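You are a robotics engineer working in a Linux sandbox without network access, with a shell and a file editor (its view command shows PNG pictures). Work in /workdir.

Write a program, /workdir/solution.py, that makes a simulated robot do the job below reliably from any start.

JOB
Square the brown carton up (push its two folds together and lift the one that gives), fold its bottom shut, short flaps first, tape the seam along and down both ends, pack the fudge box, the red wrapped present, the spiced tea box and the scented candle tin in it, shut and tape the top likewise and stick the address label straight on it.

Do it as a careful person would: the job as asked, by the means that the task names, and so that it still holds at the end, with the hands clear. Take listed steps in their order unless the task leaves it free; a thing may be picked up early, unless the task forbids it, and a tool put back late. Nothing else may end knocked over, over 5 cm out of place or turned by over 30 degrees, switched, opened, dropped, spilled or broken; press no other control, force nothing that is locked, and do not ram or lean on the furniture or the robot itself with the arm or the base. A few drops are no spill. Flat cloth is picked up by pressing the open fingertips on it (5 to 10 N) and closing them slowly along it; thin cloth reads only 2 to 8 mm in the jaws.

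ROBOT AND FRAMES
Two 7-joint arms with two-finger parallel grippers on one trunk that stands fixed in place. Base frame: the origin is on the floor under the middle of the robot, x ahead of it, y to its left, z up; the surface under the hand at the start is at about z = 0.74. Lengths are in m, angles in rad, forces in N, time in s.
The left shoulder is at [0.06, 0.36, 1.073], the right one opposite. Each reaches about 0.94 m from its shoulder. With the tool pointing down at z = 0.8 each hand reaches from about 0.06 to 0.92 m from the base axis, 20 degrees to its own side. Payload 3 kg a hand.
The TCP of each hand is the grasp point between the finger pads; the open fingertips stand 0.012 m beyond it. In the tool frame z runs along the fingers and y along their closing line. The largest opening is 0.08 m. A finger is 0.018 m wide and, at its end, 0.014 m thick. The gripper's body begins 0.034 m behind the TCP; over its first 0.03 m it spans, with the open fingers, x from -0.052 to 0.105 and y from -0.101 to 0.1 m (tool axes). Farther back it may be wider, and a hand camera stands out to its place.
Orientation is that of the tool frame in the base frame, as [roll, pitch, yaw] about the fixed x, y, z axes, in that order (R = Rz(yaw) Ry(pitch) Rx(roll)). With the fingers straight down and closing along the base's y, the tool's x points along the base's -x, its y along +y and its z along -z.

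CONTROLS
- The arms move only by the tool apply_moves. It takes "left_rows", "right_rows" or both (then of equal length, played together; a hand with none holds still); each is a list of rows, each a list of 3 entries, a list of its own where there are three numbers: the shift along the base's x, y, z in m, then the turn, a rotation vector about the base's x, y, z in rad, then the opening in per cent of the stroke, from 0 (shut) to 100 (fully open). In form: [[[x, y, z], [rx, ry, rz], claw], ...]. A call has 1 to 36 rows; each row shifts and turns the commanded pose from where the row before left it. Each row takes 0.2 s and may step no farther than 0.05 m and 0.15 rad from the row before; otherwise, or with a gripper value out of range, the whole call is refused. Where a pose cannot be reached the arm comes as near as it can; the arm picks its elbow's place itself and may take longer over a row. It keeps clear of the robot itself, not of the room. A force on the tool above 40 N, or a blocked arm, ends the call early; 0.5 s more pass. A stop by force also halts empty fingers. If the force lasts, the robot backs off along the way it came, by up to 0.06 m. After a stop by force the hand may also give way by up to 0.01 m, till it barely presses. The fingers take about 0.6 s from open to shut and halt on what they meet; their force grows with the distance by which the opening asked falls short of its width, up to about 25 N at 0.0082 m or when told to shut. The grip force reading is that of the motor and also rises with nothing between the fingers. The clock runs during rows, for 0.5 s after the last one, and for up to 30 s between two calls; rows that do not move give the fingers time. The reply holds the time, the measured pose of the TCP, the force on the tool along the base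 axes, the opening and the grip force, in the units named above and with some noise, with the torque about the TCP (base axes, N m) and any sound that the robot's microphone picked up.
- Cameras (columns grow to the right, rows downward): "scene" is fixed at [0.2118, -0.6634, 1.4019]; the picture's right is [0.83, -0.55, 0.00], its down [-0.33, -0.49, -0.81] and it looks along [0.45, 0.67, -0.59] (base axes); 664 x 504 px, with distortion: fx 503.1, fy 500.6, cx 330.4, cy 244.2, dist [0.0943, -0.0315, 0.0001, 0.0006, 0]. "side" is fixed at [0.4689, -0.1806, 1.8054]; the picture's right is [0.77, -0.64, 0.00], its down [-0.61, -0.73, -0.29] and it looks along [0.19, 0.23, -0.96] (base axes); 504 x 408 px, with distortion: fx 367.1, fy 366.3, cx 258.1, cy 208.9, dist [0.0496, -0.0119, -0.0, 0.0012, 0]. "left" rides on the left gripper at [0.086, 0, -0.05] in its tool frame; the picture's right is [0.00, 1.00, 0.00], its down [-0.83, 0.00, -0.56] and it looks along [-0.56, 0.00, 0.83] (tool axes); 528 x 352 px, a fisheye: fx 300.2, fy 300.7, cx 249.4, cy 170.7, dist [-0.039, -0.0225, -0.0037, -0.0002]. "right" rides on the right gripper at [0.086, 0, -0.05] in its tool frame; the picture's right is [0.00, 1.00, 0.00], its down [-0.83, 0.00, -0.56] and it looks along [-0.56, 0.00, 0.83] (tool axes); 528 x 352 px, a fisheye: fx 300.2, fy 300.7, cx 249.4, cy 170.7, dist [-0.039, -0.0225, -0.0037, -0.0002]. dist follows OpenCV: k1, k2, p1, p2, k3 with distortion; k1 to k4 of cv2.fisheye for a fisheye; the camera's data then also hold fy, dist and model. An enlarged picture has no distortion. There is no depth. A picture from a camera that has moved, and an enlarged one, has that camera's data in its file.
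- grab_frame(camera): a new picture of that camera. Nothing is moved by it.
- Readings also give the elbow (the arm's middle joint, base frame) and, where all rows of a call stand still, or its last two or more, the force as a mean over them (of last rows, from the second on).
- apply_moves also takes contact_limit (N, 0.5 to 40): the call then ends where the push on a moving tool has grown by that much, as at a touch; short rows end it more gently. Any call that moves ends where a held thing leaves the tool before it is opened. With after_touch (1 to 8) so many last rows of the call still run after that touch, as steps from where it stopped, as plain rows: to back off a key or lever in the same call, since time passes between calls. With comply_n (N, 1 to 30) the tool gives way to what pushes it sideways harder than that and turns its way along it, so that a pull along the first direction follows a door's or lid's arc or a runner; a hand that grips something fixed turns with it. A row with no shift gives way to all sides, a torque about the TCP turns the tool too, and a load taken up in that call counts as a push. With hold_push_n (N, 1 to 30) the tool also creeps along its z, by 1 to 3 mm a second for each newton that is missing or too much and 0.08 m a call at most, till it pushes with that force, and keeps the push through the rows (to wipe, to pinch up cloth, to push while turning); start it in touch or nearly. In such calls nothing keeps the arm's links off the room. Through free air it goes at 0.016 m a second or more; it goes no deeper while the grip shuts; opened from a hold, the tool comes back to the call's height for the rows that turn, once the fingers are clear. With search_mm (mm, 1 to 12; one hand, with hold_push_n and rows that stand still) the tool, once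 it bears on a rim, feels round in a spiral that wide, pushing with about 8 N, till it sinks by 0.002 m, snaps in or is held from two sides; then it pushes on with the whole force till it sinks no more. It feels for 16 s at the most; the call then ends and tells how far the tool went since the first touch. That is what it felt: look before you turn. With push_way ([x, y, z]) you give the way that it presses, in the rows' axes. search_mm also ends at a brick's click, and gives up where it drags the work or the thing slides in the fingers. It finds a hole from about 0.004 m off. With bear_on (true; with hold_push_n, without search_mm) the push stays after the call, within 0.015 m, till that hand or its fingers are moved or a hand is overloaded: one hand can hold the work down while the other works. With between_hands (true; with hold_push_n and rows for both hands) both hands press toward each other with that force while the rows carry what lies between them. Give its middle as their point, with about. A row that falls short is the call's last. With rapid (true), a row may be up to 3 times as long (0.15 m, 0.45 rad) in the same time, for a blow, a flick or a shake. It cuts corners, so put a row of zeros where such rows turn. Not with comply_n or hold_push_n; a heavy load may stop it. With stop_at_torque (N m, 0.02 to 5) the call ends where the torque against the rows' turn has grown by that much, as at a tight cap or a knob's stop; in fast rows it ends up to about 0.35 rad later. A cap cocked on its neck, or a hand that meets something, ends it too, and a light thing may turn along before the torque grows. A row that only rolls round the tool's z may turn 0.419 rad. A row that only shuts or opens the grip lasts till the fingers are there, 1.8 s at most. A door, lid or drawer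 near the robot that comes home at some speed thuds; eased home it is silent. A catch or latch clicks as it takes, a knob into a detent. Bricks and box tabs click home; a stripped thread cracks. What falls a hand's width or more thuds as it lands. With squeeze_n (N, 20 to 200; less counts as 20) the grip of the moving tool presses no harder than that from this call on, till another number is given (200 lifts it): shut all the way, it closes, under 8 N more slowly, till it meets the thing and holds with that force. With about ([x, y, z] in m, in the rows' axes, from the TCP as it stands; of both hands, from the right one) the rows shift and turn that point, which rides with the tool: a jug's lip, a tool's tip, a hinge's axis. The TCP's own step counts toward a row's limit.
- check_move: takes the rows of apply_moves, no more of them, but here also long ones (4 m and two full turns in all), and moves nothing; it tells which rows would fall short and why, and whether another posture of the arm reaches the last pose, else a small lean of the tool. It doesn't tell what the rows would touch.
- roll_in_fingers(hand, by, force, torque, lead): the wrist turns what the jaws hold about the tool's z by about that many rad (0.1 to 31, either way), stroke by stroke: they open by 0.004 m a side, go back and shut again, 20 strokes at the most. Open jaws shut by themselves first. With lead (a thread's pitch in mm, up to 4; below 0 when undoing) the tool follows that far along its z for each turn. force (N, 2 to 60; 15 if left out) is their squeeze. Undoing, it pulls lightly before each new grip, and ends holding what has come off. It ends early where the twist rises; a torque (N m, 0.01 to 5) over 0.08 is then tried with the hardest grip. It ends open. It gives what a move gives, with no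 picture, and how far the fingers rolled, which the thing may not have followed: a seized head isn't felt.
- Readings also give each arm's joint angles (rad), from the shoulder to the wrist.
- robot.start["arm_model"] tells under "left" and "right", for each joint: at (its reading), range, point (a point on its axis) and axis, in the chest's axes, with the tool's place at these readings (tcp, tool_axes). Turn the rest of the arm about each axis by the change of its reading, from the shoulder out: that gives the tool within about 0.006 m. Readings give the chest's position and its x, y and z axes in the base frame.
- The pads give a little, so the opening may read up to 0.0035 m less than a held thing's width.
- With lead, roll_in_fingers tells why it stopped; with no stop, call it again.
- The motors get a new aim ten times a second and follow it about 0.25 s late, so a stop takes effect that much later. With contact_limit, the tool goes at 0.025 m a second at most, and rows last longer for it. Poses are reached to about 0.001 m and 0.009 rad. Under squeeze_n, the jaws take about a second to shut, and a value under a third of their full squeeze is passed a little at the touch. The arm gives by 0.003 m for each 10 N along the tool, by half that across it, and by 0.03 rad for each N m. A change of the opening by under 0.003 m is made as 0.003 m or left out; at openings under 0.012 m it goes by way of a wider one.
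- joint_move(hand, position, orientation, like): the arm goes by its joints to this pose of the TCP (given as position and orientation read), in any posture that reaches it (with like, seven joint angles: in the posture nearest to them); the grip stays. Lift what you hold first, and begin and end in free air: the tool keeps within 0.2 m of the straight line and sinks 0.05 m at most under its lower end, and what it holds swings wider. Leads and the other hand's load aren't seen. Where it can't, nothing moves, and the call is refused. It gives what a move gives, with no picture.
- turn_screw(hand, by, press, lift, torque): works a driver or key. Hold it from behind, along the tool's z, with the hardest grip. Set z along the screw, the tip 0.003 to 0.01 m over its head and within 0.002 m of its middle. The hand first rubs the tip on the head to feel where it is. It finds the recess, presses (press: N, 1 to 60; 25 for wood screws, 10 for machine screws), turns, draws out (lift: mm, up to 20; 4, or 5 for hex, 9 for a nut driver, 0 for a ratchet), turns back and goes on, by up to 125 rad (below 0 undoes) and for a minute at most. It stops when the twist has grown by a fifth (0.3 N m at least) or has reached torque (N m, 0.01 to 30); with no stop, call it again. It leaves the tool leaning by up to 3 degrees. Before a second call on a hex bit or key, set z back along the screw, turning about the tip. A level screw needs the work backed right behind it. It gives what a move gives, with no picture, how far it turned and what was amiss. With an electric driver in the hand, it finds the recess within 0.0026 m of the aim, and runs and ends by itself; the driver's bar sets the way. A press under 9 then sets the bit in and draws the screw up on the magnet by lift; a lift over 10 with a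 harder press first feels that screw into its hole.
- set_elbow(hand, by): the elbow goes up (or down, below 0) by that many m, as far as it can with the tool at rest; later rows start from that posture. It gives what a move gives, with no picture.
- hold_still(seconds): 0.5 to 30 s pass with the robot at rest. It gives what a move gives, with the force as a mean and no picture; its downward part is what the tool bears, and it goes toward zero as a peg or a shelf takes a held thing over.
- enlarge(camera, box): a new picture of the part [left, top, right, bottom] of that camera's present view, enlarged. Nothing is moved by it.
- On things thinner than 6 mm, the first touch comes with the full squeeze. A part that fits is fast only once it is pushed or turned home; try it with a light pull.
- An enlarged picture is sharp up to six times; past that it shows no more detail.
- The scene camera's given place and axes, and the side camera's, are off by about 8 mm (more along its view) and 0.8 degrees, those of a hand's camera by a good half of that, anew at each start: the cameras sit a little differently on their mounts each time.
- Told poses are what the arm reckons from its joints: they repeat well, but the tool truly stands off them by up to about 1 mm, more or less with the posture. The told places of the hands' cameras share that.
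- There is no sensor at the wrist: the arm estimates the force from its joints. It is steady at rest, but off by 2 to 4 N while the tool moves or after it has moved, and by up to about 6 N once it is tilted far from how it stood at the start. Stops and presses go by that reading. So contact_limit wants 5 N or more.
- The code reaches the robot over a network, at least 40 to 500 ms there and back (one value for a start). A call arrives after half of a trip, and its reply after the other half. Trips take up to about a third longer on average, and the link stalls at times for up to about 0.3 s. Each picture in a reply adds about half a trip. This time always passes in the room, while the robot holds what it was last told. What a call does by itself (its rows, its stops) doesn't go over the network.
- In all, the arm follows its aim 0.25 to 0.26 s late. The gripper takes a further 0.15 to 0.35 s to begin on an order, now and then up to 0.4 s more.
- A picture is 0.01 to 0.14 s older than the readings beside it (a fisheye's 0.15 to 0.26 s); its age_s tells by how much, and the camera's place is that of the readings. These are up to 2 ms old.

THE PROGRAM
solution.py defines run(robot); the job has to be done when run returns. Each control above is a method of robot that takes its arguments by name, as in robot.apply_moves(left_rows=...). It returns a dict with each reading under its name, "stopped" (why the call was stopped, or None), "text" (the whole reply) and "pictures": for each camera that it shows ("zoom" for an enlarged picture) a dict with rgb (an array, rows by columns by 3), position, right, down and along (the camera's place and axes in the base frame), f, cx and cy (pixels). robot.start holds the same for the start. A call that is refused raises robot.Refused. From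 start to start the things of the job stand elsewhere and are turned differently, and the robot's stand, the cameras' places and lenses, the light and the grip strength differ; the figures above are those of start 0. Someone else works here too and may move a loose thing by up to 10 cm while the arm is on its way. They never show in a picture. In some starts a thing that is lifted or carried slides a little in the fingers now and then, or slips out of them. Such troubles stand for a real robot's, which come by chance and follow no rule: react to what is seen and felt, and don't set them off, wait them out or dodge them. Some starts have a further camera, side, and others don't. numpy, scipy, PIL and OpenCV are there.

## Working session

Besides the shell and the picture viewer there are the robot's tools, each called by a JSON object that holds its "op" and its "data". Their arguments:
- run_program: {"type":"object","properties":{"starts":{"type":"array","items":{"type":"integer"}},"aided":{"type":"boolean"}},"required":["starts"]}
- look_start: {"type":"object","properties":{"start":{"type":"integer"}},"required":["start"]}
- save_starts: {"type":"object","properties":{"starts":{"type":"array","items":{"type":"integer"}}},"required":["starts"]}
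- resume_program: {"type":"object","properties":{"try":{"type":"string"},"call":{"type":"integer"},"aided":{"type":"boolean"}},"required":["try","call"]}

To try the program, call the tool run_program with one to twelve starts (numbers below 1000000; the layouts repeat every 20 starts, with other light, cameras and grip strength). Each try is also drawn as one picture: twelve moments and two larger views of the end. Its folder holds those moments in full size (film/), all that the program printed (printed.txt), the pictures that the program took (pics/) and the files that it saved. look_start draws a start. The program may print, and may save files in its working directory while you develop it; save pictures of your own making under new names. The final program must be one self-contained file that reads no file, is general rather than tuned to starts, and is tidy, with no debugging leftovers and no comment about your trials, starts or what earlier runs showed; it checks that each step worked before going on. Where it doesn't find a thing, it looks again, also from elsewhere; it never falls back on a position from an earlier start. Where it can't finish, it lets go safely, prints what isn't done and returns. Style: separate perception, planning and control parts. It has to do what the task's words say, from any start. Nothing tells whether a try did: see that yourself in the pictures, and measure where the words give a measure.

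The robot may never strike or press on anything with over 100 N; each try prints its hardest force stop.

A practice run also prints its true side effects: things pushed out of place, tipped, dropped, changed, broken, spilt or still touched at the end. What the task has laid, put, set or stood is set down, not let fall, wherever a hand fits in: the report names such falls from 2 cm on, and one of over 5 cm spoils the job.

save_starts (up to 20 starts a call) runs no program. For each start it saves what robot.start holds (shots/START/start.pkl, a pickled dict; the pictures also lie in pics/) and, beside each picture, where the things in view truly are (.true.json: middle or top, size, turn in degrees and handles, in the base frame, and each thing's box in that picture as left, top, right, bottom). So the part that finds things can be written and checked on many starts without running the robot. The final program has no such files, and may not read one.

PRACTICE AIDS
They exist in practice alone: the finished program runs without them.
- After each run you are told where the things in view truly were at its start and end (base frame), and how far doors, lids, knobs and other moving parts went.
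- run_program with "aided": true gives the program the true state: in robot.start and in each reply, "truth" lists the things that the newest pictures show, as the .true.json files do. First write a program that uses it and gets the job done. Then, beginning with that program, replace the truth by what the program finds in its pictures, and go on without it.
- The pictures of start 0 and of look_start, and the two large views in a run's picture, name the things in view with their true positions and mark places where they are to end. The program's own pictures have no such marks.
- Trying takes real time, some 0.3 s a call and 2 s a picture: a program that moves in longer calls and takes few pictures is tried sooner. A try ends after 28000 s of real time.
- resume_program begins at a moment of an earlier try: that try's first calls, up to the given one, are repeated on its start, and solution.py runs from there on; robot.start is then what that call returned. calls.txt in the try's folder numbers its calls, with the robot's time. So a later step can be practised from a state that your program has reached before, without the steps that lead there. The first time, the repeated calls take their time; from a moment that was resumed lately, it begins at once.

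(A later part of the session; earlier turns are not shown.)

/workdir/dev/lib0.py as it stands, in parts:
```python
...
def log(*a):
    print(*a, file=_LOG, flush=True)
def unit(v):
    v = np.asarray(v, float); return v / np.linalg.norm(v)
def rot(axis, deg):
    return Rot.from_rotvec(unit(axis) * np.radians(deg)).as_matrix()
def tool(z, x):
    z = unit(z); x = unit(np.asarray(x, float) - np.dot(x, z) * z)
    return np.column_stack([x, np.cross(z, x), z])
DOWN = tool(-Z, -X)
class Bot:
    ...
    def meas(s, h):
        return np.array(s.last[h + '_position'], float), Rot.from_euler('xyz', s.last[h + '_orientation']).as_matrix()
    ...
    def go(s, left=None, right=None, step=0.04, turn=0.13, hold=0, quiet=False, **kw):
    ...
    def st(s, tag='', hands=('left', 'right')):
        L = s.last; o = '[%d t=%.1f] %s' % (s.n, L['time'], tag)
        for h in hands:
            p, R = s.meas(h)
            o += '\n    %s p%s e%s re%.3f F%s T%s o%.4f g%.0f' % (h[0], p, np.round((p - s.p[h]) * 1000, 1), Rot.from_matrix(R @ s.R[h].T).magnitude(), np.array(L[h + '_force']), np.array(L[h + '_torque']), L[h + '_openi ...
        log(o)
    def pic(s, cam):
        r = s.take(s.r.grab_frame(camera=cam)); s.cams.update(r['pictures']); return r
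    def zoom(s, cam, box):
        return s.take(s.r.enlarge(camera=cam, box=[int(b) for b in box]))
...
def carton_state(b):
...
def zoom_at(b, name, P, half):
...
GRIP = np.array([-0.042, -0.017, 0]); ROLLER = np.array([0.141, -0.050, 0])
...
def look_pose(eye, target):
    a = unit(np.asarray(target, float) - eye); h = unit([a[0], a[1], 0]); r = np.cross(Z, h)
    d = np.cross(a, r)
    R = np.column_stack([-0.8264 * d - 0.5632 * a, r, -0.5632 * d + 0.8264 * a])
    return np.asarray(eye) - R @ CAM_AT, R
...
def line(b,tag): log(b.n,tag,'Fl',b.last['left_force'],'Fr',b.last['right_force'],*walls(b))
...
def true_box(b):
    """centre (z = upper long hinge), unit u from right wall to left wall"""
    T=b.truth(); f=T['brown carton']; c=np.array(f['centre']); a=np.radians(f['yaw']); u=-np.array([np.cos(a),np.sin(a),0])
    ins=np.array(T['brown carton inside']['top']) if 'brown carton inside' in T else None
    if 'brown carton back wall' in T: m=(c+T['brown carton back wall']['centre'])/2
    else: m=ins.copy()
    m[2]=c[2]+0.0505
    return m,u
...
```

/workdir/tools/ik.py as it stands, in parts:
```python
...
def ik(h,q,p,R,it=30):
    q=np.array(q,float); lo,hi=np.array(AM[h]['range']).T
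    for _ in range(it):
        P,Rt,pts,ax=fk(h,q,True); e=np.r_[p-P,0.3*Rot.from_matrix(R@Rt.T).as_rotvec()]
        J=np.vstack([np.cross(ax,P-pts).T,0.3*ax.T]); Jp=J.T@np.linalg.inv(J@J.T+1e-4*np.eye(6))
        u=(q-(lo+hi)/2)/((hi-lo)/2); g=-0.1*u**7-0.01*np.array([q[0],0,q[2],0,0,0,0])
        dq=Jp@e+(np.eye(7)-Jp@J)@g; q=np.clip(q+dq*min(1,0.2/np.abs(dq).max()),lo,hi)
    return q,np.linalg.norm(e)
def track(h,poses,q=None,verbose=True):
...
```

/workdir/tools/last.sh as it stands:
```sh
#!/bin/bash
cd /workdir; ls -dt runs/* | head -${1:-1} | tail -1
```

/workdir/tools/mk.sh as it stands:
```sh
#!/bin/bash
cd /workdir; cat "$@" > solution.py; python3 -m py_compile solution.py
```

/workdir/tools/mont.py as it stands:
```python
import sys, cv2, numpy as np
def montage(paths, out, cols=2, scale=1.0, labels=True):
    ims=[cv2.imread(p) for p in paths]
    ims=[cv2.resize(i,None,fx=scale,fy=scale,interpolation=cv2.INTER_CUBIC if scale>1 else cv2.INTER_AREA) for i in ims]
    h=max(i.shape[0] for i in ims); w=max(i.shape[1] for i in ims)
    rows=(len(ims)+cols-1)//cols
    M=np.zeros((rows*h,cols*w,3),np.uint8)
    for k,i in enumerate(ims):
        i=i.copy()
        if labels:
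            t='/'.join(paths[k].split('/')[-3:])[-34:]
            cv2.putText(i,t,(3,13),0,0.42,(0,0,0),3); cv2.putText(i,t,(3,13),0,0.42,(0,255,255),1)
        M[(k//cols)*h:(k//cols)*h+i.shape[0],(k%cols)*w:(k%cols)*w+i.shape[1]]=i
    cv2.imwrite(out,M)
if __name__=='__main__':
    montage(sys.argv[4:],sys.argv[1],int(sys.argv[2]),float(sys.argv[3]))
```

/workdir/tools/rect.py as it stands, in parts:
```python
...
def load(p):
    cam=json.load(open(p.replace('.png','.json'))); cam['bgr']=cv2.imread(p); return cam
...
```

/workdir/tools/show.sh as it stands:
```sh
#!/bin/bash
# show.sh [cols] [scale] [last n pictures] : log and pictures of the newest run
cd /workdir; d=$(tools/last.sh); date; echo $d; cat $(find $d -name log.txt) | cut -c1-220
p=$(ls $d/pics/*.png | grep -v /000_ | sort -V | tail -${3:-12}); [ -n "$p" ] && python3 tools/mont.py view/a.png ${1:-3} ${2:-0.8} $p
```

{"op": "resume_program", "data": {"try": "027_start9", "call": 142, "aided": true}}

```text
start 9: the program ran to its end; ended at 343 s after 22 calls; force stops 0; side effects: parcel front bottom is still touched; tape gun is still touched; picture: runs/029_start9/film.png
truly, at the start (base frame, m): brown carton middle [0.624, -0.055, 0.742], turned -90.0 degrees; fudge box middle [0.627, 0.199, 0.761], turned -2.0 degrees; brown carton inside top [0.579, -0.055, 0.818], turned -90.0 degrees; red wrapped present middle [0.529, 0.293, 0.763], turned 0.0 degrees; spiced tea box middle [0.629, 0.291, 0.765], turned 3.0 degrees; scented candle tin middle [0.529, 0.199, 0.764], turned -90.0 degrees; address label middle [0.753, 0.21, 0.815], turned -90.0 degrees; brown carton back wall middle [0.624, -0.205, 0.751], turned to 178.0 degrees (shut 90.0, open 0.0); brown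 carton back top flap middle [0.713, -0.205, 0.751], turned to 0.0 degrees (shut 90.0, open 0.0); brown carton right wall middle [0.624, -0.24, 0.744], turned to 2.0 degrees (shut 90.0, open 0.0); brown carton right top flap middle [0.709, -0.24, 0.744], turned to -0.0 degrees (shut 90.0, open 0.0); plywood mat middle [0.579, 0.245, 0.743], turned -90.0 degrees; brown carton back bottom flap middle [0.535, -0.205, 0.751], turned to 0.0 degrees (shut 90.0, open 0.0); brown carton right bottom flap middle [0.539, -0.24, 0.744], turned to -0.0 degrees (shut 90.0, open 0.0); brown carton front top flap middle [0.713, -0.055, 0.742], turned to 0.0 degrees (shut 90.0, open 0.0); brown carton left wall middle [0.624, -0.02, 0.748], turned to 2.0 degrees (shut 90.0, open 0.0)
truly, at the end (base frame, m): brown carton middle [0.642, -0.04, 0.866], turned 154.0 degrees; fudge box middle [0.627, 0.2, 0.761], turned -2.0 degrees; brown carton inside top [0.609, -0.109, 0.911], turned 154.0 degrees; red wrapped present middle [0.529, 0.293, 0.763], turned 0.0 degrees; spiced tea box middle [0.629, 0.291, 0.765], turned 3.0 degrees; scented candle tin middle [0.529, 0.199, 0.764], turned -90.0 degrees; address label middle [0.763, 0.221, 0.815], turned -97.0 degrees; brown carton front bottom flap middle [0.625, -0.074, 0.917], turned to 90.3 degrees (shut 90.0, open 0.0); red tape gun middle [0.448, -0.029, 1.014], turned -28.0 degrees; brown carton left bottom flap middle [0.672, -0.139, 0.913], turned to 90.0 degrees (shut 90.0, open 0.0); brown carton right bottom flap middle [0.539, -0.077, 0.913], turned to 90.0 degrees (shut 90.0, open 0.0); brown carton back bottom flap middle [0.586, -0.141, 0.917], turned to 90.3 degrees (shut 90.0, open 0.0); brown carton left wall middle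 [0.706, -0.157, 0.866], turned to 87.5 degrees (shut 90.0, open 0.0); brown carton right wall middle [0.505, -0.059, 0.866], turned to 87.5 degrees (shut 90.0, open 0.0); brown carton front top flap middle [0.641, -0.042, 0.778], turned to 3.0 degrees (shut 90.0, open 0.0); brown carton back wall middle [0.569, -0.175, 0.866], turned to 92.5 degrees (shut 90.0, open 0.0)
truly, parts that move: brown carton back wall turns from 90 (shut) to 0 (open) degrees: 178 at the start, 92.5 to 178 on the way, 92.5 at the end; brown carton back top flap turns from 90 (shut) to 0 (open) degrees: 0 at the start, 0 to 0 on the way, 0 at the end; brown carton right wall turns from 90 (shut) to 0 (open) degrees: 2 at the start, 2 to 87.5 on the way, 87.5 at the end; brown carton right top flap turns from 90 (shut) to 0 (open) degrees: -0 at the start, -0 to 0.4 on the way, 0.4 at the end; brown carton back bottom flap turns from 90 (shut) to 0 (open) degrees: 0 at the start, 0 to 90.3 on the way, 90.3 at the end; brown carton right bottom flap turns from 90 (shut) to 0 (open) degrees: -0 at the start, -0 to 90 on the way, 90 at the end; brown carton front top flap turns from 90 (shut) to 0 (open) degrees: 0 at the start, 0 to 3.1 on the way, 3 at the end; brown carton left wall turns from 90 (shut) to 0 (open) degrees: 2 at the start, 2 to 87.5 on the way, 87.5 at the end
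```

```bash
cd /workdir; tools/show.sh 2 1.0 4
```

```text
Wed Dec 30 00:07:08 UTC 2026
runs/029_start9
3 near Fr [-1.0, -1.2, -2.5] T [-0.04, 0.44, -0.13] o 0.022 Fl [-0.4, -0.7, 15.9]
    C[0.641, -0.04, 0.866] yaw154.0 tilt90 bW=92.6 bb=90.3 fb=90.2 ft=3.1 lb=90.0 rW=87.4 rb=90.0 rt=0.4
  NOTE 4 ['heard: rip']
4 (0.119, -0.045, 100) Fr [3.9, -3.8, -3.0] T [-0.25, -0.28, -0.05] o 0.022 Fl [-0.7, -0.4, 16.2]
    C[0.641, -0.04, 0.866] yaw154.0 tilt90 bW=92.6 bb=90.3 fb=90.2 ft=3.1 lb=90.0 rW=87.4 rb=90.0 rt=0.4
5 (0.121, -0.002, 100) Fr [-1.7, -4.7, -2.0] T [-0.3, -0.03, -0.43] o 0.022 Fl [-0.7, -0.3, 15.9]
    C[0.641, -0.04, 0.866] yaw154.0 tilt90 bW=92.6 bb=90.3 fb=90.2 ft=3.1 lb=90.0 rW=87.4 rb=90.0 rt=0.4
  NOTE 6 ['heard: rip, rip, rip']
6 (0.03, 0.012, 95) Fr [-0.2, -2.2, 7.1] T [-0.02, 0.63, -0.15] o 0.022 Fl [0.1, -0.8, 15.6]
    C[0.641, -0.04, 0.866] yaw154.0 tilt90 bW=92.6 bb=90.3 fb=90.3 ft=3.1 lb=90.0 rW=87.4 rb=90.0 rt=0.4
7 left up Fr [-1.5, -2.8, 7.5] T [-0.2, 0.8, -0.22] o 0.022 Fl [0.9, -0.3, 0.9]
    C[0.641, -0.04, 0.866] yaw154.0 tilt90 bW=92.6 bb=90.3 fb=90.3 ft=3.0 lb=90.0 rW=87.4 rb=90.0 rt=0.4
10 pin Fr [-1.7, -2.1, 4.3] T [0.16, 0.64, -0.18] o 0.022 Fl [-2.5, 0.2, 14.5]
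    C[0.641, -0.04, 0.866] yaw154.0 tilt90 bW=92.6 bb=90.3 fb=90.3 ft=2.7 lW=87.4 lb=90.0 rW=87.4 rb=90.0
[10 t=316.8] 
    l p[ 0.634  -0.0477  0.9336] e[0. 0. 0.] re0.000 F[-2.5  0.2 14.5] T[-0.01  0.07 -0.14] o0.0478 g0
    r p[ 0.6742 -0.1436  1.11  ] e[-0.5  0.2  2.1] re0.014 F[-1.7 -2.1  4.3] T[ 0.16  0.64 -0.18] o0.0220 g33
  NOTE 11 ['heard: rip, rip, rip']
11 (-0.105, 0.013, 60) Fr [-2.3, -1.9, 4.2] T [-0.19, 0.01, -0.24] o 0.0218 Fl [-1.4, 0.8, 14.4]
    C[0.641, -0.04, 0.866] yaw154.0 tilt90 bW=92.6 bb=90.3 fb=90.3 ft=2.8 lW=87.4 lb=90.0 rW=87.4 rb=90.0
  NOTE 12 ['heard: rip']
12 (-0.124, -0.01, 35) Fr [-4.6, -1.8, -1.0] T [-0.04, 0.67, -0.34] o 0.022 Fl [-0.8, 0.2, 14.3]
    C[0.641, -0.04, 0.866] yaw154.0 tilt90 bW=92.6 bb=90.3 fb=90.3 ft=2.7 lW=87.4 lb=90.0 rW=87.4 rb=90.0
13 (-0.124, -0.05, 35) Fr [-2.9, 0.3, -0.5] T [-0.04, 0.96, -0.09] o 0.022 Fl [-0.7, 0.2, 14.3]
    C[0.641, -0.04, 0.866] yaw154.0 tilt90 bW=92.6 bb=90.3 fb=90.3 ft=2.7 lW=87.4 lb=90.0 rW=87.4 rb=90.0
15 (-0.124, -0.05, 45) Fr [-7.2, 0.4, -3.2] T [0.22, 0.83, -0.6] o 0.0221 Fl [-0.4, 0.2, 14.2]
    C[0.641, -0.04, 0.866] yaw154.0 tilt90 bW=92.6 bb=90.3 fb=90.3 ft=2.8 lW=87.4 lb=90.0 rW=87.4 rb=90.0
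  NOTE 16 ['heard: snap']
16 (-0.1244, -0.05, 52) Fr [-9.0, 2.1, -2.4] T [0.33, 1.04, -0.87] o 0.0221 Fl [0.2, -0.3, 14.0]
    C[0.642, -0.04, 0.866] yaw154.0 tilt90 bW=92.6 bb=90.3 fb=90.3 ft=2.8 lW=87.4 lb=90.0 rW=87.4 rb=90.0
17 (-0.1268, -0.05, 58) Fr [-6.3, 0.6, 1.8] T [-0.13, 0.88, -0.4] o 0.0221 Fl [0.9, -1.0, 13.8]
    C[0.642, -0.04, 0.866] yaw154.0 tilt90 bW=92.6 bb=90.3 fb=90.3 ft=2.9 lW=87.4 lb=90.0 rW=87.4 rb=90.0
18 (-0.1296, -0.05, 65) Fr [-11.2, 2.7, 4.1] T [0.21, 1.06, -0.51] o 0.0221 Fl [2.4, -2.0, 13.1]
    C[0.642, -0.04, 0.866] yaw154.0 tilt90 bW=92.6 bb=90.3 fb=90.3 ft=3.1 lW=87.4 lb=90.0 rW=87.4 rb=90.0
20 (-0.16, -0.05, 65) Fr [-3.0, -1.6, 0.2] T [-0.07, 0.52, -0.24] o 0.0221 Fl [1.5, -1.3, 13.8]
    C[0.642, -0.04, 0.866] yaw154.0 tilt90 bW=92.5 bb=90.3 fb=90.3 ft=3.0 lW=87.5 lb=90.0 rW=87.5 rb=90.0
```

View /workdir/view/a.png

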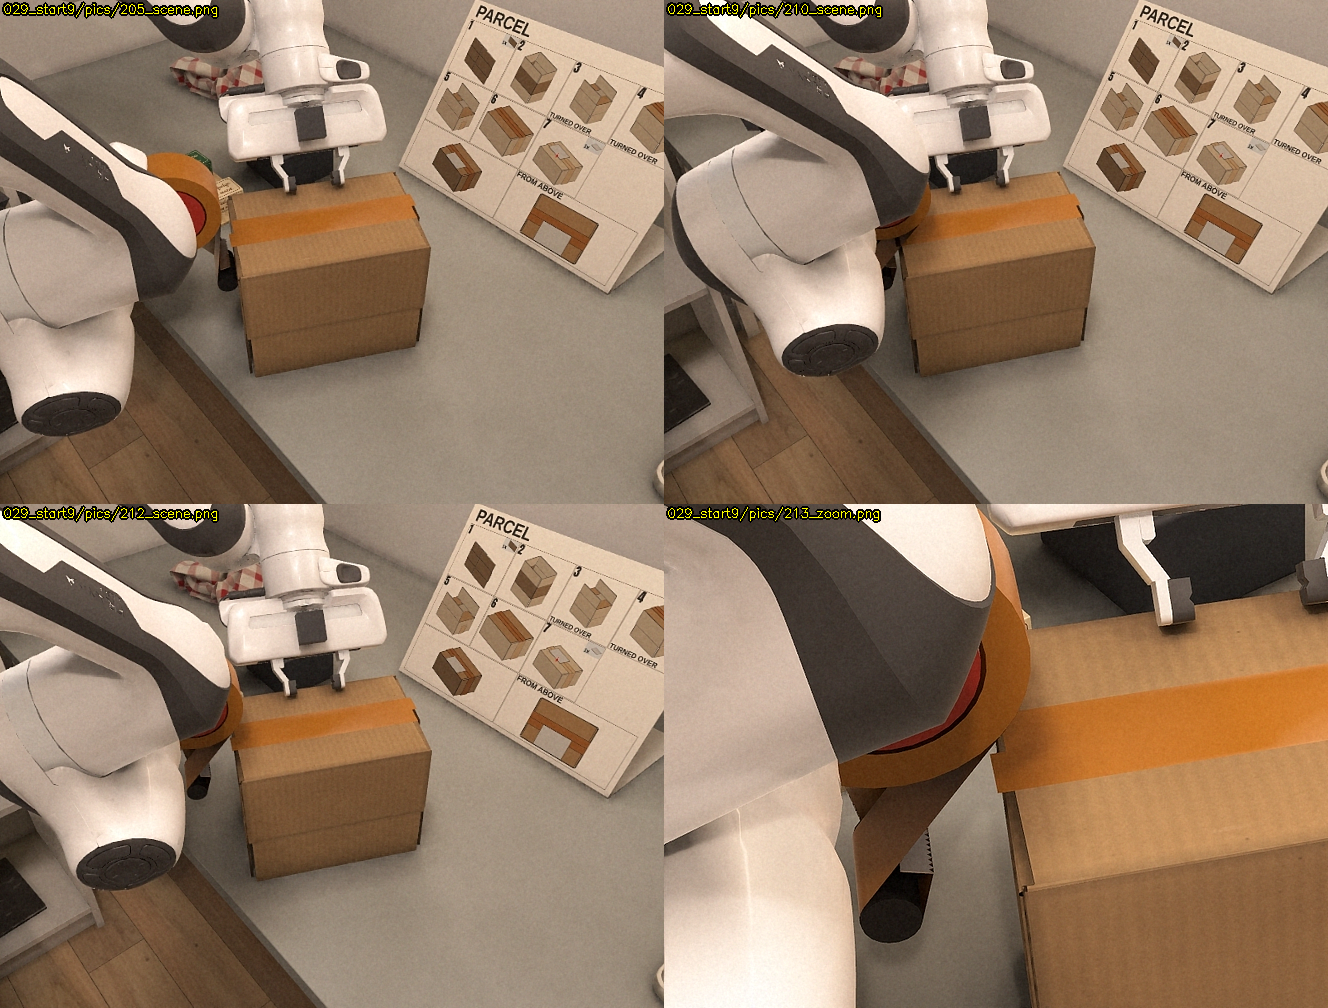

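```bash
cd /workdir; cat >> dev/lib0.py <<'EOF'
def inspect(b,m,u):
    v=np.cross(Z,u)
    for s in (1,-1):
        t=m+s*0.113*u-[0,0,0.02]; eye=t+s*0.10*u+0.13*v+[0,0,0.10]
        a=unit(t-eye); h=unit([a[0],a[1],0]); r=np.cross(Z,h); d=np.cross(a,r)
        p,R=look_pose(eye,t)
        b.go(left=(p+[0,0,0.06],R,100)); b.go(left=(p,)); zoom_at(b,'left',t,0.07)
EOF
cat > dev/e23.py <<'EOF'
def run(robot):
    b = Bot(robot); b.g=dict(left=60,right=0)
    m,u=np.array([0.6045,-0.108,0.9165]),unit([0.891,-0.454,0]); v=np.cross(Z,u)
    b.go(left=(b.p['left']+[0,0.04,0.1],),right=(b.p['right']+[-0.02,-0.02,0.12],))
    b.go(right=(b.p['right']+[0.05,-0.3,0.0],))
    inspect(b,m,u)
EOF
tools/mk.sh dev/lib0.py dev/e23.py
```

```text
(no output)
```

{"op": "resume_program", "data": {"try": "029_start9", "call": 164, "aided": true}}

```text
start 9: the program ran to its end; ended at 360 s after 9 calls; force stops 0; side effects: tape gun is still touched; picture: runs/030_start9/film.png
truly, at the start (base frame, m): brown carton middle [0.624, -0.055, 0.742], turned -90.0 degrees; fudge box middle [0.627, 0.199, 0.761], turned -2.0 degrees; brown carton inside top [0.579, -0.055, 0.818], turned -90.0 degrees; red wrapped present middle [0.529, 0.293, 0.763], turned 0.0 degrees; spiced tea box middle [0.629, 0.291, 0.765], turned 3.0 degrees; scented candle tin middle [0.529, 0.199, 0.764], turned -90.0 degrees; address label middle [0.753, 0.21, 0.815], turned -90.0 degrees; brown carton back wall middle [0.624, -0.205, 0.751], turned to 178.0 degrees (shut 90.0, open 0.0); brown carton back top flap middle [0.713, -0.205, 0.751], turned to 0.0 degrees (shut 90.0, open 0.0); brown carton right wall middle [0.624, -0.24, 0.744], turned to 2.0 degrees (shut 90.0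, open 0.0); brown carton right top flap middle [0.709, -0.24, 0.744], turned to -0.0 degrees (shut 90.0, open 0.0); plywood mat middle [0.579, 0.245, 0.743], turned -90.0 degrees; brown carton back bottom flap middle [0.535, -0.205, 0.751], turned to 0.0 degrees (shut 90.0, open 0.0); brown carton right bottom flap middle [0.539, -0.24, 0.744], turned to -0.0 degrees (shut 90.0, open 0.0); brown carton front top flap middle [0.713, -0.055, 0.742], turned to 0.0 degrees (shut 90.0, open 0.0); brown carton left wall middle [0.624, -0.02, 0.748], turned to 2.0 degrees (shut 90.0, open 0.0)
truly, at the end (base frame, m): brown carton middle [0.641, -0.039, 0.866], turned 154.0 degrees; fudge box middle [0.627, 0.2, 0.761], turned -2.0 degrees; brown carton inside top [0.608, -0.108, 0.911], turned 154.0 degrees; red wrapped present middle [0.529, 0.293, 0.763], turned 0.0 degrees; spiced tea box middle [0.629, 0.291, 0.765], turned 3.0 degrees; scented candle tin middle [0.529, 0.199, 0.764], turned -90.0 degrees; address label middle [0.763, 0.221, 0.815], turned -97.0 degrees; red tape gun middle [0.478, -0.348, 1.135], turned -28.0 degrees; brown carton right bottom flap middle [0.538, -0.075, 0.913], turned to 90.0 degrees (shut 90.0, open 0.0); brown carton right wall middle [0.504, -0.057, 0.866], turned to 87.5 degrees (shut 90.0, open 0.0); brown carton front bottom flap middle [0.625, -0.073, 0.917], turned to 90.3 degrees (shut 90.0, open 0.0); brown carton back bottom flap middle [0.585, -0.139, 0.917], turned to 90.3 degrees (shut 90.0, open 0.0); brown carton right top flap middle [0.505, -0.057, 0.782], turned to 0.4 degrees (shut 90.0, open 0.0); brown carton back wall middle [0.568, -0.174, 0.866], turned to 92.5 degrees (shut 90.0, open 0.0); brown carton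 left bottom flap middle [0.672, -0.137, 0.913], turned to 90.0 degrees (shut 90.0, open 0.0); brown carton front top flap middle [0.641, -0.04, 0.778], turned to 1.7 degrees (shut 90.0, open 0.0)
truly, parts that move: brown carton back wall turns from 90 (shut) to 0 (open) degrees: 178 at the start, 92.5 to 178 on the way, 92.5 at the end; brown carton back top flap turns from 90 (shut) to 0 (open) degrees: 0 at the start, 0 to 0.7 on the way, 0.7 at the end; brown carton right wall turns from 90 (shut) to 0 (open) degrees: 2 at the start, 2 to 87.5 on the way, 87.5 at the end; brown carton right top flap turns from 90 (shut) to 0 (open) degrees: -0 at the start, -0 to 0.4 on the way, 0.4 at the end; brown carton back bottom flap turns from 90 (shut) to 0 (open) degrees: 0 at the start, 0 to 90.3 on the way, 90.3 at the end; brown carton right bottom flap turns from 90 (shut) to 0 (open) degrees: -0 at the start, -0 to 90 on the way, 90 at the end; brown carton front top flap turns from 90 (shut) to 0 (open) degrees: 0 at the start, 0 to 3.1 on the way, 1.7 at the end; brown carton left wall turns from 90 (shut) to 0 (open) degrees: 2 at the start, 2 to 87.5 on the way, 87.5 at the end
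```

```bash
cd /workdir; tools/show.sh 2 1.0 2
```

```text
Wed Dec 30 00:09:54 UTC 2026
runs/030_start9
  NOTE 3 ['left hand out of reach, approached as far as the arm can: row 3 (row 3: the arm is stretched; short by 0.005 m and 0.017 rad)']
  STOP 3 None
  NOTE 4 ['left hand out of reach, approached as far as the arm can: row 1 (row 1: the arm is stretched; short by 0.034 m and 0.0 rad)']
  STOP 4 None
```

View /workdir/view/a.png

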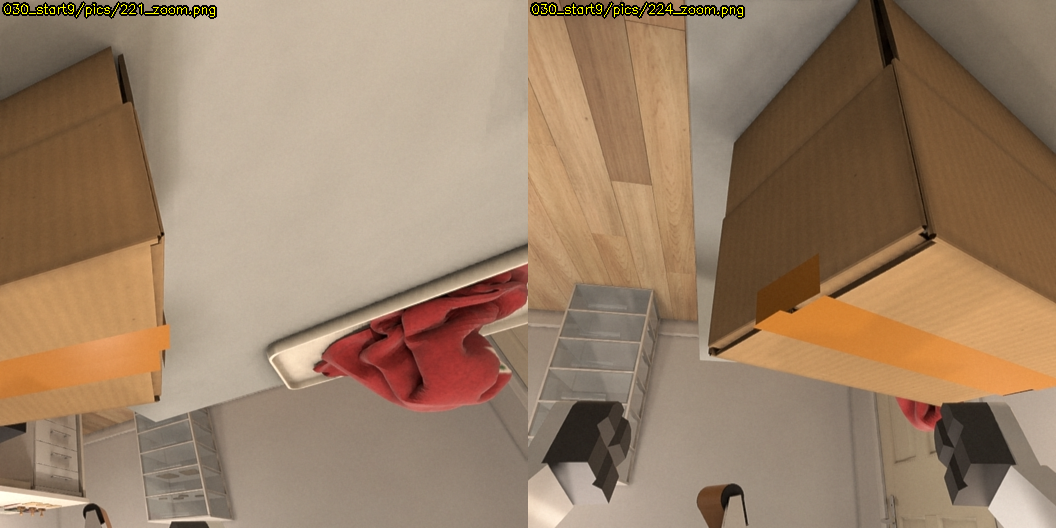

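```bash
cd /workdir; cat tools/ik.py; python3 - <<'EOF'
import pickle
s=pickle.load(open('shots/9/start.pkl','rb'))
print([(j['at'],j['range']) for j in s['arm_model']['left']['joints']] if 'joints' in s['arm_model']['left'] else s['arm_model']['left'].keys())
EOF
```

```text
import pickle, sys, numpy as np
exec(open('/workdir/tools/rect.py').read())
S=pickle.load(open('/workdir/shots/9/start.pkl','rb')); AM=S['arm_model']; CH=np.array([0,0,1.0728])
def fk(h,q,full=False):
    m=AM[h]; R=np.eye(3); t=np.zeros(3); pts=[]; ax=[]
    for p,a,q0,qi in zip(m['point'],m['axis'],m['at'],q):
        p=np.array(p); a=unit(a); pts.append(R@p+t+CH); ax.append(R@a)
        Ri=Rot.from_rotvec(a*(qi-q0)).as_matrix(); t=t+R@(p-Ri@p); R=R@Ri
    P=R@np.array(m['tcp'])+t+CH; Rt=R@np.array(m['tool_axes']).T
    return (P,Rt,np.array(pts),np.array(ax)) if full else (P,Rt)
def ik(h,q,p,R,it=30):
    q=np.array(q,float); lo,hi=np.array(AM[h]['range']).T
    for _ in range(it):
        P,Rt,pts,ax=fk(h,q,True); e=np.r_[p-P,0.3*Rot.from_matrix(R@Rt.T).as_rotvec()]
        J=np.vstack([np.cross(ax,P-pts).T,0.3*ax.T]); Jp=J.T@np.linalg.inv(J@J.T+1e-4*np.eye(6))
        u=(q-(lo+hi)/2)/((hi-lo)/2); g=-0.1*u**7-0.01*np.array([q[0],0,q[2],0,0,0,0])
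        dq=Jp@e+(np.eye(7)-Jp@J)@g; q=np.clip(q+dq*min(1,0.2/np.abs(dq).max()),lo,hi)
    return q,np.linalg.norm(e)
def track(h,poses,q=None,verbose=True):
    q=np.array(AM[h]['at'] if q is None else q); p,R=fk(h,q)
    for tag,p1,R1 in poses:
        dr=Rot.from_matrix(R1@R.T).as_rotvec(); n=int(max(np.linalg.norm(p1-p)/0.04,np.linalg.norm(dr)/0.13))+1; w=0
        for k in range(1,n+1):
            q,e=ik(h,q,p+(p1-p)*k/n,Rot.from_rotvec(dr*k/n).as_matrix()@R,8); w=max(w,e)
        p,R=np.asarray(p1,float),R1; pts=fk(h,q,True)[2]
        if verbose: print(h[0],tag,np.round(q,2),'err%.0f'%(w*1000),'elbow',np.round(pts[3],2),'wrist',np.round(pts[4],2))
    return q
dict_keys(['at', 'range', 'point', 'axis', 'slides', 'tcp', 'tool_axes'])
```

```bash
cd /workdir; cat >> dev/lib0.py <<'EOF'
def flip_poses(m,u,sgn,z0,z1,zair,x0,pitch=25,gap=0.0,sq=0.004):
    """dict hand -> list of (tag,p,R); x0[h]=+1: camera up at first"""
    v=np.cross(Z,u); out={}
    for h,s in (('left',1),('right',-1)):
        def pose(z,pit,roll,g):
            n=s*v; c=np.array([m[0],m[1],z])+n*(0.0785+g)
            R0=rot(v,roll)@tool(-n,x0[h]*Z)
            R=rot(np.cross(n,Z),pit)@R0
            return c+0.004*n+0.005*np.sin(np.radians(pit))*(n*np.cos(np.radians(pit))+Z*np.sin(np.radians(pit)))*0-0.008*R[:,2]+n*0.005*np.sin(np.radians(pit)),R
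        out[h]=[('above',*pose(z0+0.12,pitch,0,0.03)),('beside',*pose(z0,pitch,0,0.03)),('clamp',*pose(z0,pitch,0,-sq)),('lift',*pose(z0+0.04,pitch,0,-sq)),('level',*pose(zair,0,0,-sq))]+[('roll',*pose(zair,0,sgn*a,-sq)) for a in (60,120,180)]+[('pitch',*pose(z1+0.04,pitch,180,-sq)),('down',*pose(z1,pitch,180,-sq)),('open',*pose(z1,pitch,180,0.03)),('away',*pose(z1+0.12,pitch,180,0.05))]
    return out
EOF
python3 - <<'EOF'
exec(open('tools/ik.py').read())
print(AM['left']['range'])
m=np.array([0.59,-0.10,0.9165]); u=rot(Z,-20)@X; v=np.cross(Z,u)
for h,s in (('left',1),('right',-1)):
  for x0 in (1,-1):
    for sgn in (1,-1):
        print('---',h,'cam up' if x0>0 else 'cam down',sgn)
        P=flip_poses(m,u,sgn,0.85,0.815,0.97,dict(left=x0,right=x0))[h]
        pre=[('pre',m+s*0.2*v+[0,0,0.15],tool(-Z,-x0*s*v))]
        if x0>0: pre=[('pre0',m+s*0.2*v+[0,0,0.15],tool(-Z,-u))]+pre
        q=track(h,pre+P[:2],verbose=False)
        track(h,[P[2],P[4],P[5],P[6],P[7],P[9]],q)
EOF
```

```text
[[-2.86234, 2.86234], [-1.72788, 1.72788], [-2.86234, 2.86234], [0.10472, 3.03687], [-2.86234, 2.86234], [-0.57596, 3.12414], [-3.64774, 2.07694]]
--- left cam up 1
l clamp [0.17 0.8  0.22 1.65 1.15 1.14 0.79] err0 elbow [0.34 0.29 1.23] wrist [0.62 0.16 1.  ]
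l level [0.03 0.75 0.32 1.66 1.36 1.47 0.78] err0 elbow [0.33 0.33 1.25] wrist [0.63 0.2  1.03]
l roll [0.13 0.73 0.19 1.66 1.42 1.53 1.81] err0 elbow [0.33 0.31 1.25] wrist [0.63 0.2  1.03]
l roll [ 0.29  0.73 -0.01  1.65  1.53  1.63  2.08] err233 elbow [0.32 0.28 1.25] wrist [0.63 0.2  1.03]
l roll [ 0.33  0.73 -0.07  1.66  1.55  1.65  2.08] err547 elbow [0.32 0.28 1.25] wrist [0.63 0.2  1.03]
l down [ 0.52  0.8  -0.2   1.69  1.48  1.28  2.08] err538 elbow [0.31 0.23 1.24] wrist [0.61 0.15 0.99]
--- left cam up -1
l clamp [0.17 0.8  0.22 1.65 1.15 1.14 0.79] err0 elbow [0.34 0.29 1.23] wrist [0.62 0.16 1.  ]
l level [0.03 0.75 0.32 1.66 1.36 1.47 0.78] err0 elbow [0.33 0.33 1.25] wrist [0.63 0.2  1.03]
l roll [ 0.06  0.74  0.28  1.66  1.38  1.49 -0.27] err0 elbow [0.33 0.32 1.25] wrist [0.63 0.2  1.03]
l roll [ 0.08  0.74  0.25  1.66  1.4   1.51 -1.32] err0 elbow [0.33 0.32 1.25] wrist [0.63 0.2  1.03]
l roll [ 0.09  0.74  0.23  1.66  1.4   1.51 -2.37] err0 elbow [0.33 0.32 1.25] wrist [0.63 0.2  1.03]
l down [ 0.27  0.87  0.11  1.61  1.22  1.17 -2.41] err0 elbow [0.34 0.27 1.21] wrist [0.62 0.15 0.96]
--- left cam down 1
l clamp [ 0.06  0.82  0.36  1.66  1.06  1.07 -2.32] err0 elbow [0.34 0.31 1.23] wrist [0.62 0.16 1.  ]
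l level [-0.07  0.78  0.45  1.66  1.29  1.41 -2.35] err0 elbow [0.34 0.34 1.25] wrist [0.63 0.2  1.03]
l roll [ 0.05  0.75  0.29  1.66  1.38  1.49 -1.32] err0 elbow [0.33 0.32 1.25] wrist [0.63 0.2  1.03]
l roll [ 0.11  0.74  0.21  1.66  1.42  1.53 -0.28] err0 elbow [0.33 0.31 1.25] wrist [0.63 0.2  1.03]
l roll [0.15 0.73 0.17 1.66 1.44 1.55 0.77] err0 elbow [0.33 0.31 1.25] wrist [0.63 0.2  1.03]
l down [0.31 0.86 0.06 1.61 1.25 1.2  0.73] err0 elbow [0.34 0.27 1.22] wrist [0.62 0.15 0.97]
--- left cam down -1
l clamp [ 0.06  0.82  0.36  1.66  1.06  1.07 -2.32] err0 elbow [0.34 0.31 1.23] wrist [0.62 0.16 1.  ]
l level [-0.07  0.78  0.45  1.66  1.29  1.41 -2.35] err0 elbow [0.34 0.34 1.25] wrist [0.63 0.2  1.03]
l roll [-0.05  0.77  0.42  1.66  1.31  1.43 -3.4 ] err0 elbow [0.34 0.34 1.25] wrist [0.63 0.2  1.03]
l roll [-0.71  1.73  1.5   1.75 -0.17  0.87 -3.65] err81 elbow [0.35 0.5  1.02] wrist [0.61 0.21 0.99]
l roll [-0.75  1.73  1.66  1.86 -0.77  0.79 -3.65] err208 elbow [0.35 0.51 1.03] wrist [0.59 0.21 1.07]
l down [-0.73  1.73  1.48  1.73 -0.98  0.86 -3.65] err219 elbow [0.35 0.5  1.02] wrist [0.62 0.22 0.98]
--- right cam up 1
r clamp [-0.    0.38  0.11  2.37  1.8   0.96  0.41] err0 elbow [ 0.25 -0.35  1.34] wrist [ 0.47 -0.31  1.01]
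r level [-0.11  0.24  0.1   2.45  1.87  1.41  0.42] err0 elbow [ 0.21 -0.37  1.36] wrist [ 0.46 -0.36  1.05]
r roll [-0.1   0.24  0.09  2.45  1.87  1.41  1.47] err0 elbow [ 0.21 -0.37  1.36] wrist [ 0.46 -0.36  1.05]
r roll [-0.3   0.25  0.3   2.45  1.85  1.37  2.08] err128 elbow [ 0.21 -0.38  1.36] wrist [ 0.46 -0.36  1.05]
r roll [-0.67  0.3   0.67  2.45  1.8   1.27  2.08] err436 elbow [ 0.21 -0.42  1.35] wrist [ 0.46 -0.36  1.05]
r down [-0.72  0.64  0.85  2.34  1.73  0.61  2.08] err424 elbow [ 0.28 -0.47  1.29] wrist [ 0.48 -0.32  0.99]
--- right cam up -1
r clamp [-0.    0.38  0.11  2.37  1.8   0.96  0.41] err0 elbow [ 0.25 -0.35  1.34] wrist [ 0.47 -0.31  1.01]
r level [-0.11  0.24  0.1   2.45  1.87  1.41  0.42] err0 elbow [ 0.21 -0.37  1.36] wrist [ 0.46 -0.36  1.05]
r roll [-0.05  0.24  0.04  2.45  1.87  1.42 -0.62] err0 elbow [ 0.21 -0.36  1.36] wrist [ 0.46 -0.36  1.05]
r roll [-0.02  0.24  0.02  2.46  1.88  1.42 -1.67] err0 elbow [ 0.21 -0.36  1.36] wrist [ 0.46 -0.36  1.05]
r roll [-0.01  0.24 -0.    2.46  1.88  1.43 -2.72] err0 elbow [ 0.21 -0.36  1.36] wrist [ 0.46 -0.36  1.05]
r down [ 0.1   0.47  0.01  2.33  1.85  1.01 -2.79] err0 elbow [ 0.28 -0.34  1.32] wrist [ 0.48 -0.32  0.98]
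--- right cam down 1
r clamp [ 0.17  0.37 -0.06  2.37  1.83  1.01 -2.71] err0 elbow [ 0.25 -0.33  1.34] wrist [ 0.47 -0.31  1.01]
r level [ 0.03  0.24 -0.03  2.46  1.88  1.43 -2.71] err0 elbow [ 0.21 -0.36  1.36] wrist [ 0.46 -0.36  1.05]
r roll [-0.02  0.24  0.01  2.46  1.88  1.42 -1.67] err0 elbow [ 0.21 -0.36  1.36] wrist [ 0.46 -0.36  1.05]
r roll [-0.05  0.24  0.04  2.45  1.88  1.42 -0.62] err0 elbow [ 0.21 -0.36  1.36] wrist [ 0.46 -0.36  1.05]
r roll [-0.06  0.24  0.05  2.45  1.87  1.42  0.42] err0 elbow [ 0.21 -0.36  1.36] wrist [ 0.46 -0.36  1.05]
r down [0.06 0.47 0.05 2.33 1.84 0.99 0.35] err0 elbow [ 0.28 -0.34  1.32] wrist [ 0.48 -0.32  0.98]
--- right cam down -1
r clamp [ 0.17  0.37 -0.06  2.37  1.83  1.01 -2.71] err0 elbow [ 0.25 -0.33  1.34] wrist [ 0.47 -0.31  1.01]
r level [ 0.03  0.24 -0.03  2.46  1.88  1.43 -2.71] err0 elbow [ 0.21 -0.36  1.36] wrist [ 0.46 -0.36  1.05]
r roll [ 0.11  0.24 -0.12  2.46  1.89  1.45 -3.65] err33 elbow [ 0.21 -0.35  1.36] wrist [ 0.45 -0.36  1.05]
r roll [ 0.59  0.28 -0.6   2.47  1.96  1.56 -3.65] err337 elbow [ 0.21 -0.31  1.36] wrist [ 0.45 -0.36  1.05]
r roll [ 1.79  1.7  -1.25  2.77  2.86  2.01 -3.65] err484 elbow [ 0.07 -0.04  1.01] wrist [ 0.34 -0.32  0.98]
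r down [ 1.88  1.73 -1.15  2.6   2.86  1.99 -3.65] err471 elbow [ 0.04 -0.04  0.99] wrist [ 0.36 -0.26  0.93]
```

```bash
cd /workdir; python3 - <<'EOF'
s=open('dev/lib0.py').read()
i=s.index('def flip_poses')
s=s[:i]+'''def flip(b,m,u,z0,z1,zair=0.94,p0=22,p1=33,sq=0.004):
    v=np.cross(Z,u)
    def pose(s,z,pit,roll,g):
        n=s*v; c=np.array([m[0],m[1],z])+n*(0.0785+g)
        R=rot(np.cross(n,Z),pit)@rot(v,-roll)@tool(-n,Z)
        return c+n*(0.004+0.005*np.sin(np.radians(pit)))-0.008*R[:,2],R,80
    def both(L,**k): return b.go(left=[pose(1,*a) for a in L],right=[pose(-1,*a) for a in L],**k)
    both([(z0+0.13,p0,0,0.04)]); both([(z0,p0,0,0.015)]); both([(z0,p0,0,-sq)],step=0.005,hold=2); line(b,'clamp')
    both([(z0+0.02,p0,0,-sq),(zair,0,0,-sq)],step=0.02,turn=0.08); line(b,'lift')
    both([(zair,0,a,-sq) for a in (60,120,180)]); line(b,'rolled'); b.pic('scene'); carton_state(b)
    both([(z1+0.02,p1,180,-sq)],step=0.02,turn=0.08); line(b,'low'); both([(z1,p1,180,-sq)],step=0.004); line(b,'down'); b.pic('scene')
    both([(z1,p1,180,0.015)],step=0.008); line(b,'open'); both([(z1+0.15,p1,180,0.04)])
'''
open('dev/lib0.py','w').write(s)
EOF
cat > dev/e24.py <<'EOF'
def run(robot):
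    b = Bot(robot); b.g=dict(left=100,right=0)
    G=np.array([0.6536,-0.4455,0.769]); Rg=rot(Z,-2); p=G+Rg@GRIP
    b.go(right=(p+[0,0,0.2],Rg@DOWN),left=([0.55,0.15,1.1],DOWN)); b.go(right=(p+[0,0,0.02],)); b.go(right=(p+[0,0,0.001],),step=0.005); b.st('gun down',['right'])
    b.go(right=(None,None,60),hold=2); b.go(right=(p+[0,0,0.2],))
    b.pic('side'); m,u=true_box(b); v=np.cross(Z,u); log(m,u)
    t=m+0.113*u-[0,0,0.02]; eye=t+0.10*u-0.10*v+[0,0,0.12]; p,R=look_pose(eye,t)
    b.go(right=(p,R,100)); zoom_at(b,'right',t,0.07); b.go(right=([0.55,-0.35,1.1],DOWN))
    flip(b,m,u,0.838,0.8205); b.pic('side'); carton_state(b)
EOF
tools/mk.sh dev/lib0.py dev/e24.py
```

```text
(no output)
```

{"op": "resume_program", "data": {"try": "030_start9", "call": 173, "aided": true}}

```text
start 9: the program ran to its end; ended at 413 s after 22 calls; force stops 1, the hardest at 45 N; side effects: none; picture: runs/031_start9/film.png
truly, at the start (base frame, m): brown carton middle [0.624, -0.055, 0.742], turned -90.0 degrees; fudge box middle [0.627, 0.199, 0.761], turned -2.0 degrees; brown carton inside top [0.579, -0.055, 0.818], turned -90.0 degrees; red wrapped present middle [0.529, 0.293, 0.763], turned 0.0 degrees; spiced tea box middle [0.629, 0.291, 0.765], turned 3.0 degrees; scented candle tin middle [0.529, 0.199, 0.764], turned -90.0 degrees; address label middle [0.753, 0.21, 0.815], turned -90.0 degrees; brown carton back wall middle [0.624, -0.205, 0.751], turned to 178.0 degrees (shut 90.0, open 0.0); brown carton back top flap middle [0.713, -0.205, 0.751], turned to 0.0 degrees (shut 90.0, open 0.0); brown carton right wall middle [0.624, -0.24, 0.744], turned to 2.0 degrees (shut 90.0, open 0.0); brown carton right top flap middle [0.709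, -0.24, 0.744], turned to -0.0 degrees (shut 90.0, open 0.0); plywood mat middle [0.579, 0.245, 0.743], turned -90.0 degrees; brown carton back bottom flap middle [0.535, -0.205, 0.751], turned to 0.0 degrees (shut 90.0, open 0.0); brown carton right bottom flap middle [0.539, -0.24, 0.744], turned to -0.0 degrees (shut 90.0, open 0.0); brown carton front top flap middle [0.713, -0.055, 0.742], turned to 0.0 degrees (shut 90.0, open 0.0); brown carton left wall middle [0.624, -0.02, 0.748], turned to 2.0 degrees (shut 90.0, open 0.0)
truly, at the end (base frame, m): brown carton middle [0.639, -0.037, 0.792], turned -26.0 degrees; fudge box middle [0.627, 0.2, 0.761], turned -2.0 degrees; brown carton inside top [0.606, -0.106, 0.748], turned -26.0 degrees; red wrapped present middle [0.529, 0.293, 0.763], turned 0.0 degrees; spiced tea box middle [0.629, 0.291, 0.765], turned 3.0 degrees; scented candle tin middle [0.529, 0.199, 0.764], turned -90.0 degrees; address label middle [0.763, 0.221, 0.815], turned -97.0 degrees; brown carton front top flap middle [0.639, -0.038, 0.881], turned to 1.5 degrees (shut 90.0, open 0.0); brown carton back top flap middle [0.578, -0.177, 0.881], turned to 1.4 degrees (shut 90.0, open 0.0); brown carton left top flap middle [0.508, -0.059, 0.877], turned to -0.1 degrees (shut 90.0, open 0.0); brown carton right top flap middle [0.709, -0.157, 0.877], turned to 0.5 degrees (shut 90.0, open 0.0); brown carton back wall middle [0.578, -0.178, 0.792], turned to 92.5 degrees (shut 90.0, open 0.0); brown carton left wall middle [0.508, -0.059, 0.792], turned to 87.5 degrees (shut 90.0, open 0.0); brown carton front bottom flap middle [0.623, -0.072, 0.742], turned to 90.2 degrees (shut 90.0, open 0.0); brown carton right wall middle [0.709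, -0.157, 0.792], turned to 87.5 degrees (shut 90.0, open 0.0); brown carton back bottom flap middle [0.595, -0.144, 0.742], turned to 90.2 degrees (shut 90.0, open 0.0)
truly, parts that move: brown carton back wall turns from 90 (shut) to 0 (open) degrees: 178 at the start, 92.5 to 178 on the way, 92.5 at the end; brown carton back top flap turns from 90 (shut) to 0 (open) degrees: 0 at the start, 0 to 1.8 on the way, 1.4 at the end; brown carton right wall turns from 90 (shut) to 0 (open) degrees: 2 at the start, 2 to 87.5 on the way, 87.5 at the end; brown carton right top flap turns from 90 (shut) to 0 (open) degrees: -0 at the start, -0 to 0.5 on the way, 0.5 at the end; brown carton back bottom flap turns from 90 (shut) to 0 (open) degrees: 0 at the start, 0 to 90.3 on the way, 90.2 at the end; brown carton right bottom flap turns from 90 (shut) to 0 (open) degrees: -0 at the start, -0 to 90 on the way, 89.9 at the end; brown carton front top flap turns from 90 (shut) to 0 (open) degrees: 0 at the start, 0 to 3 on the way, 1.5 at the end; brown carton left wall turns from 90 (shut) to 0 (open) degrees: 2 at the start, 2 to 87.5 on the way, 87.5 at the end
```

```bash
cd /workdir; tools/show.sh 2 0.9 4
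```

```text
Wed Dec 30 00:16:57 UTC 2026
runs/031_start9
[3 t=368.9] gun down
    r p[ 0.6118 -0.4609  0.7697] e[ 0.8  0.1 -0.3] re0.012 F[-1.9 -0.1 -1.5] T[-0.01 -0.43  0.18] o0.0220 g33
[ 0.6045 -0.1065  0.9165] [ 0.8988 -0.4384 -0.    ]
13 clamp Fl [4.1, 10.0, 1.3] Fr [-9.4, -8.3, 2.5] [87.5] [0.641, -0.039, 0.866] 90 154.0
14 lift Fl [3.5, 13.1, 2.2] Fr [-5.4, -8.9, 1.9] [87.5] [0.641, -0.039, 0.932] 90 154.0
15 rolled Fl [3.8, 8.9, 3.0] Fr [-7.0, -7.6, 0.4] [87.4] [0.636, -0.037, 0.942] 89 -26.0
    C[0.636, -0.036, 0.942] yaw-26.0 tilt89 bW=92.6 bb=90.3 bt=0.6 fb=90.3 ft=1.0 lW=87.5 lb=90.0 lt=0.0 rW=87.5 rb=90.0
17 low Fl [4.0, 6.4, -0.2] Fr [-8.4, -8.8, 4.0] [87.5] [0.638, -0.038, 0.793] 90 -26.0
  STOP 18 stopped in row 5 (right hand): the force on the tool passed its limit at 45 N (the readings are from after the stop); the commanded pose is now the measured one
18 down Fl [2.7, 1.0, 1.4] Fr [-4.7, 1.8, -0.2] [87.5] [0.64, -0.036, 0.792] 90 -26.0
20 open Fl [2.2, 2.2, 1.9] Fr [-5.7, -0.8, 1.9] [87.5] [0.639, -0.037, 0.792] 90 -26.0
    C[0.639, -0.037, 0.792] yaw-26.0 tilt90 bW=92.5 bb=90.2 bt=1.4 fb=90.2 ft=1.5 lW=87.5 lt=-0.1 rW=87.5 rt=0.5
```

View /workdir/view/a.png

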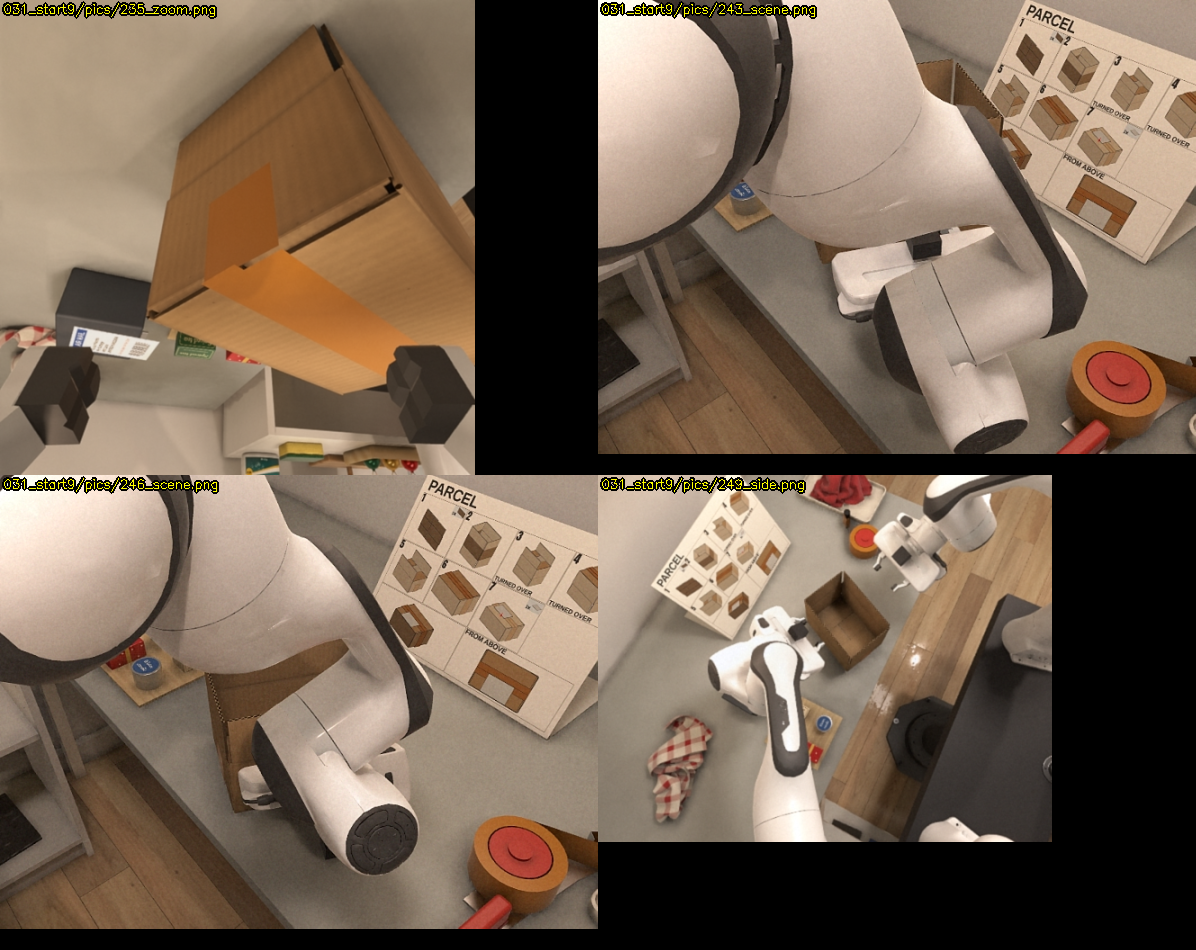

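```bash
cd /workdir; cat > dev/e25.py <<'EOF'
def run(robot):
    b = Bot(robot)
    P=np.array([0.5,-0.12,1.0])
    for tag,R in (('side',DOWN),('front',tool(-Z,-Y))):
        p,Rl=look_pose([0.45,0.25,1.09],[0.46,-0.12,1.08])
        b.go(right=(P,R,60),left=(p,Rl,100)); b.st()
        r=b.zoom('left',[110,10,390,250]); pickle.dump((r['pictures']['zoom'],b.meas('right')),open(tag+'.pkl','wb'))
EOF
tools/mk.sh dev/lib0.py dev/e25.py
```

```text
(no output)
```

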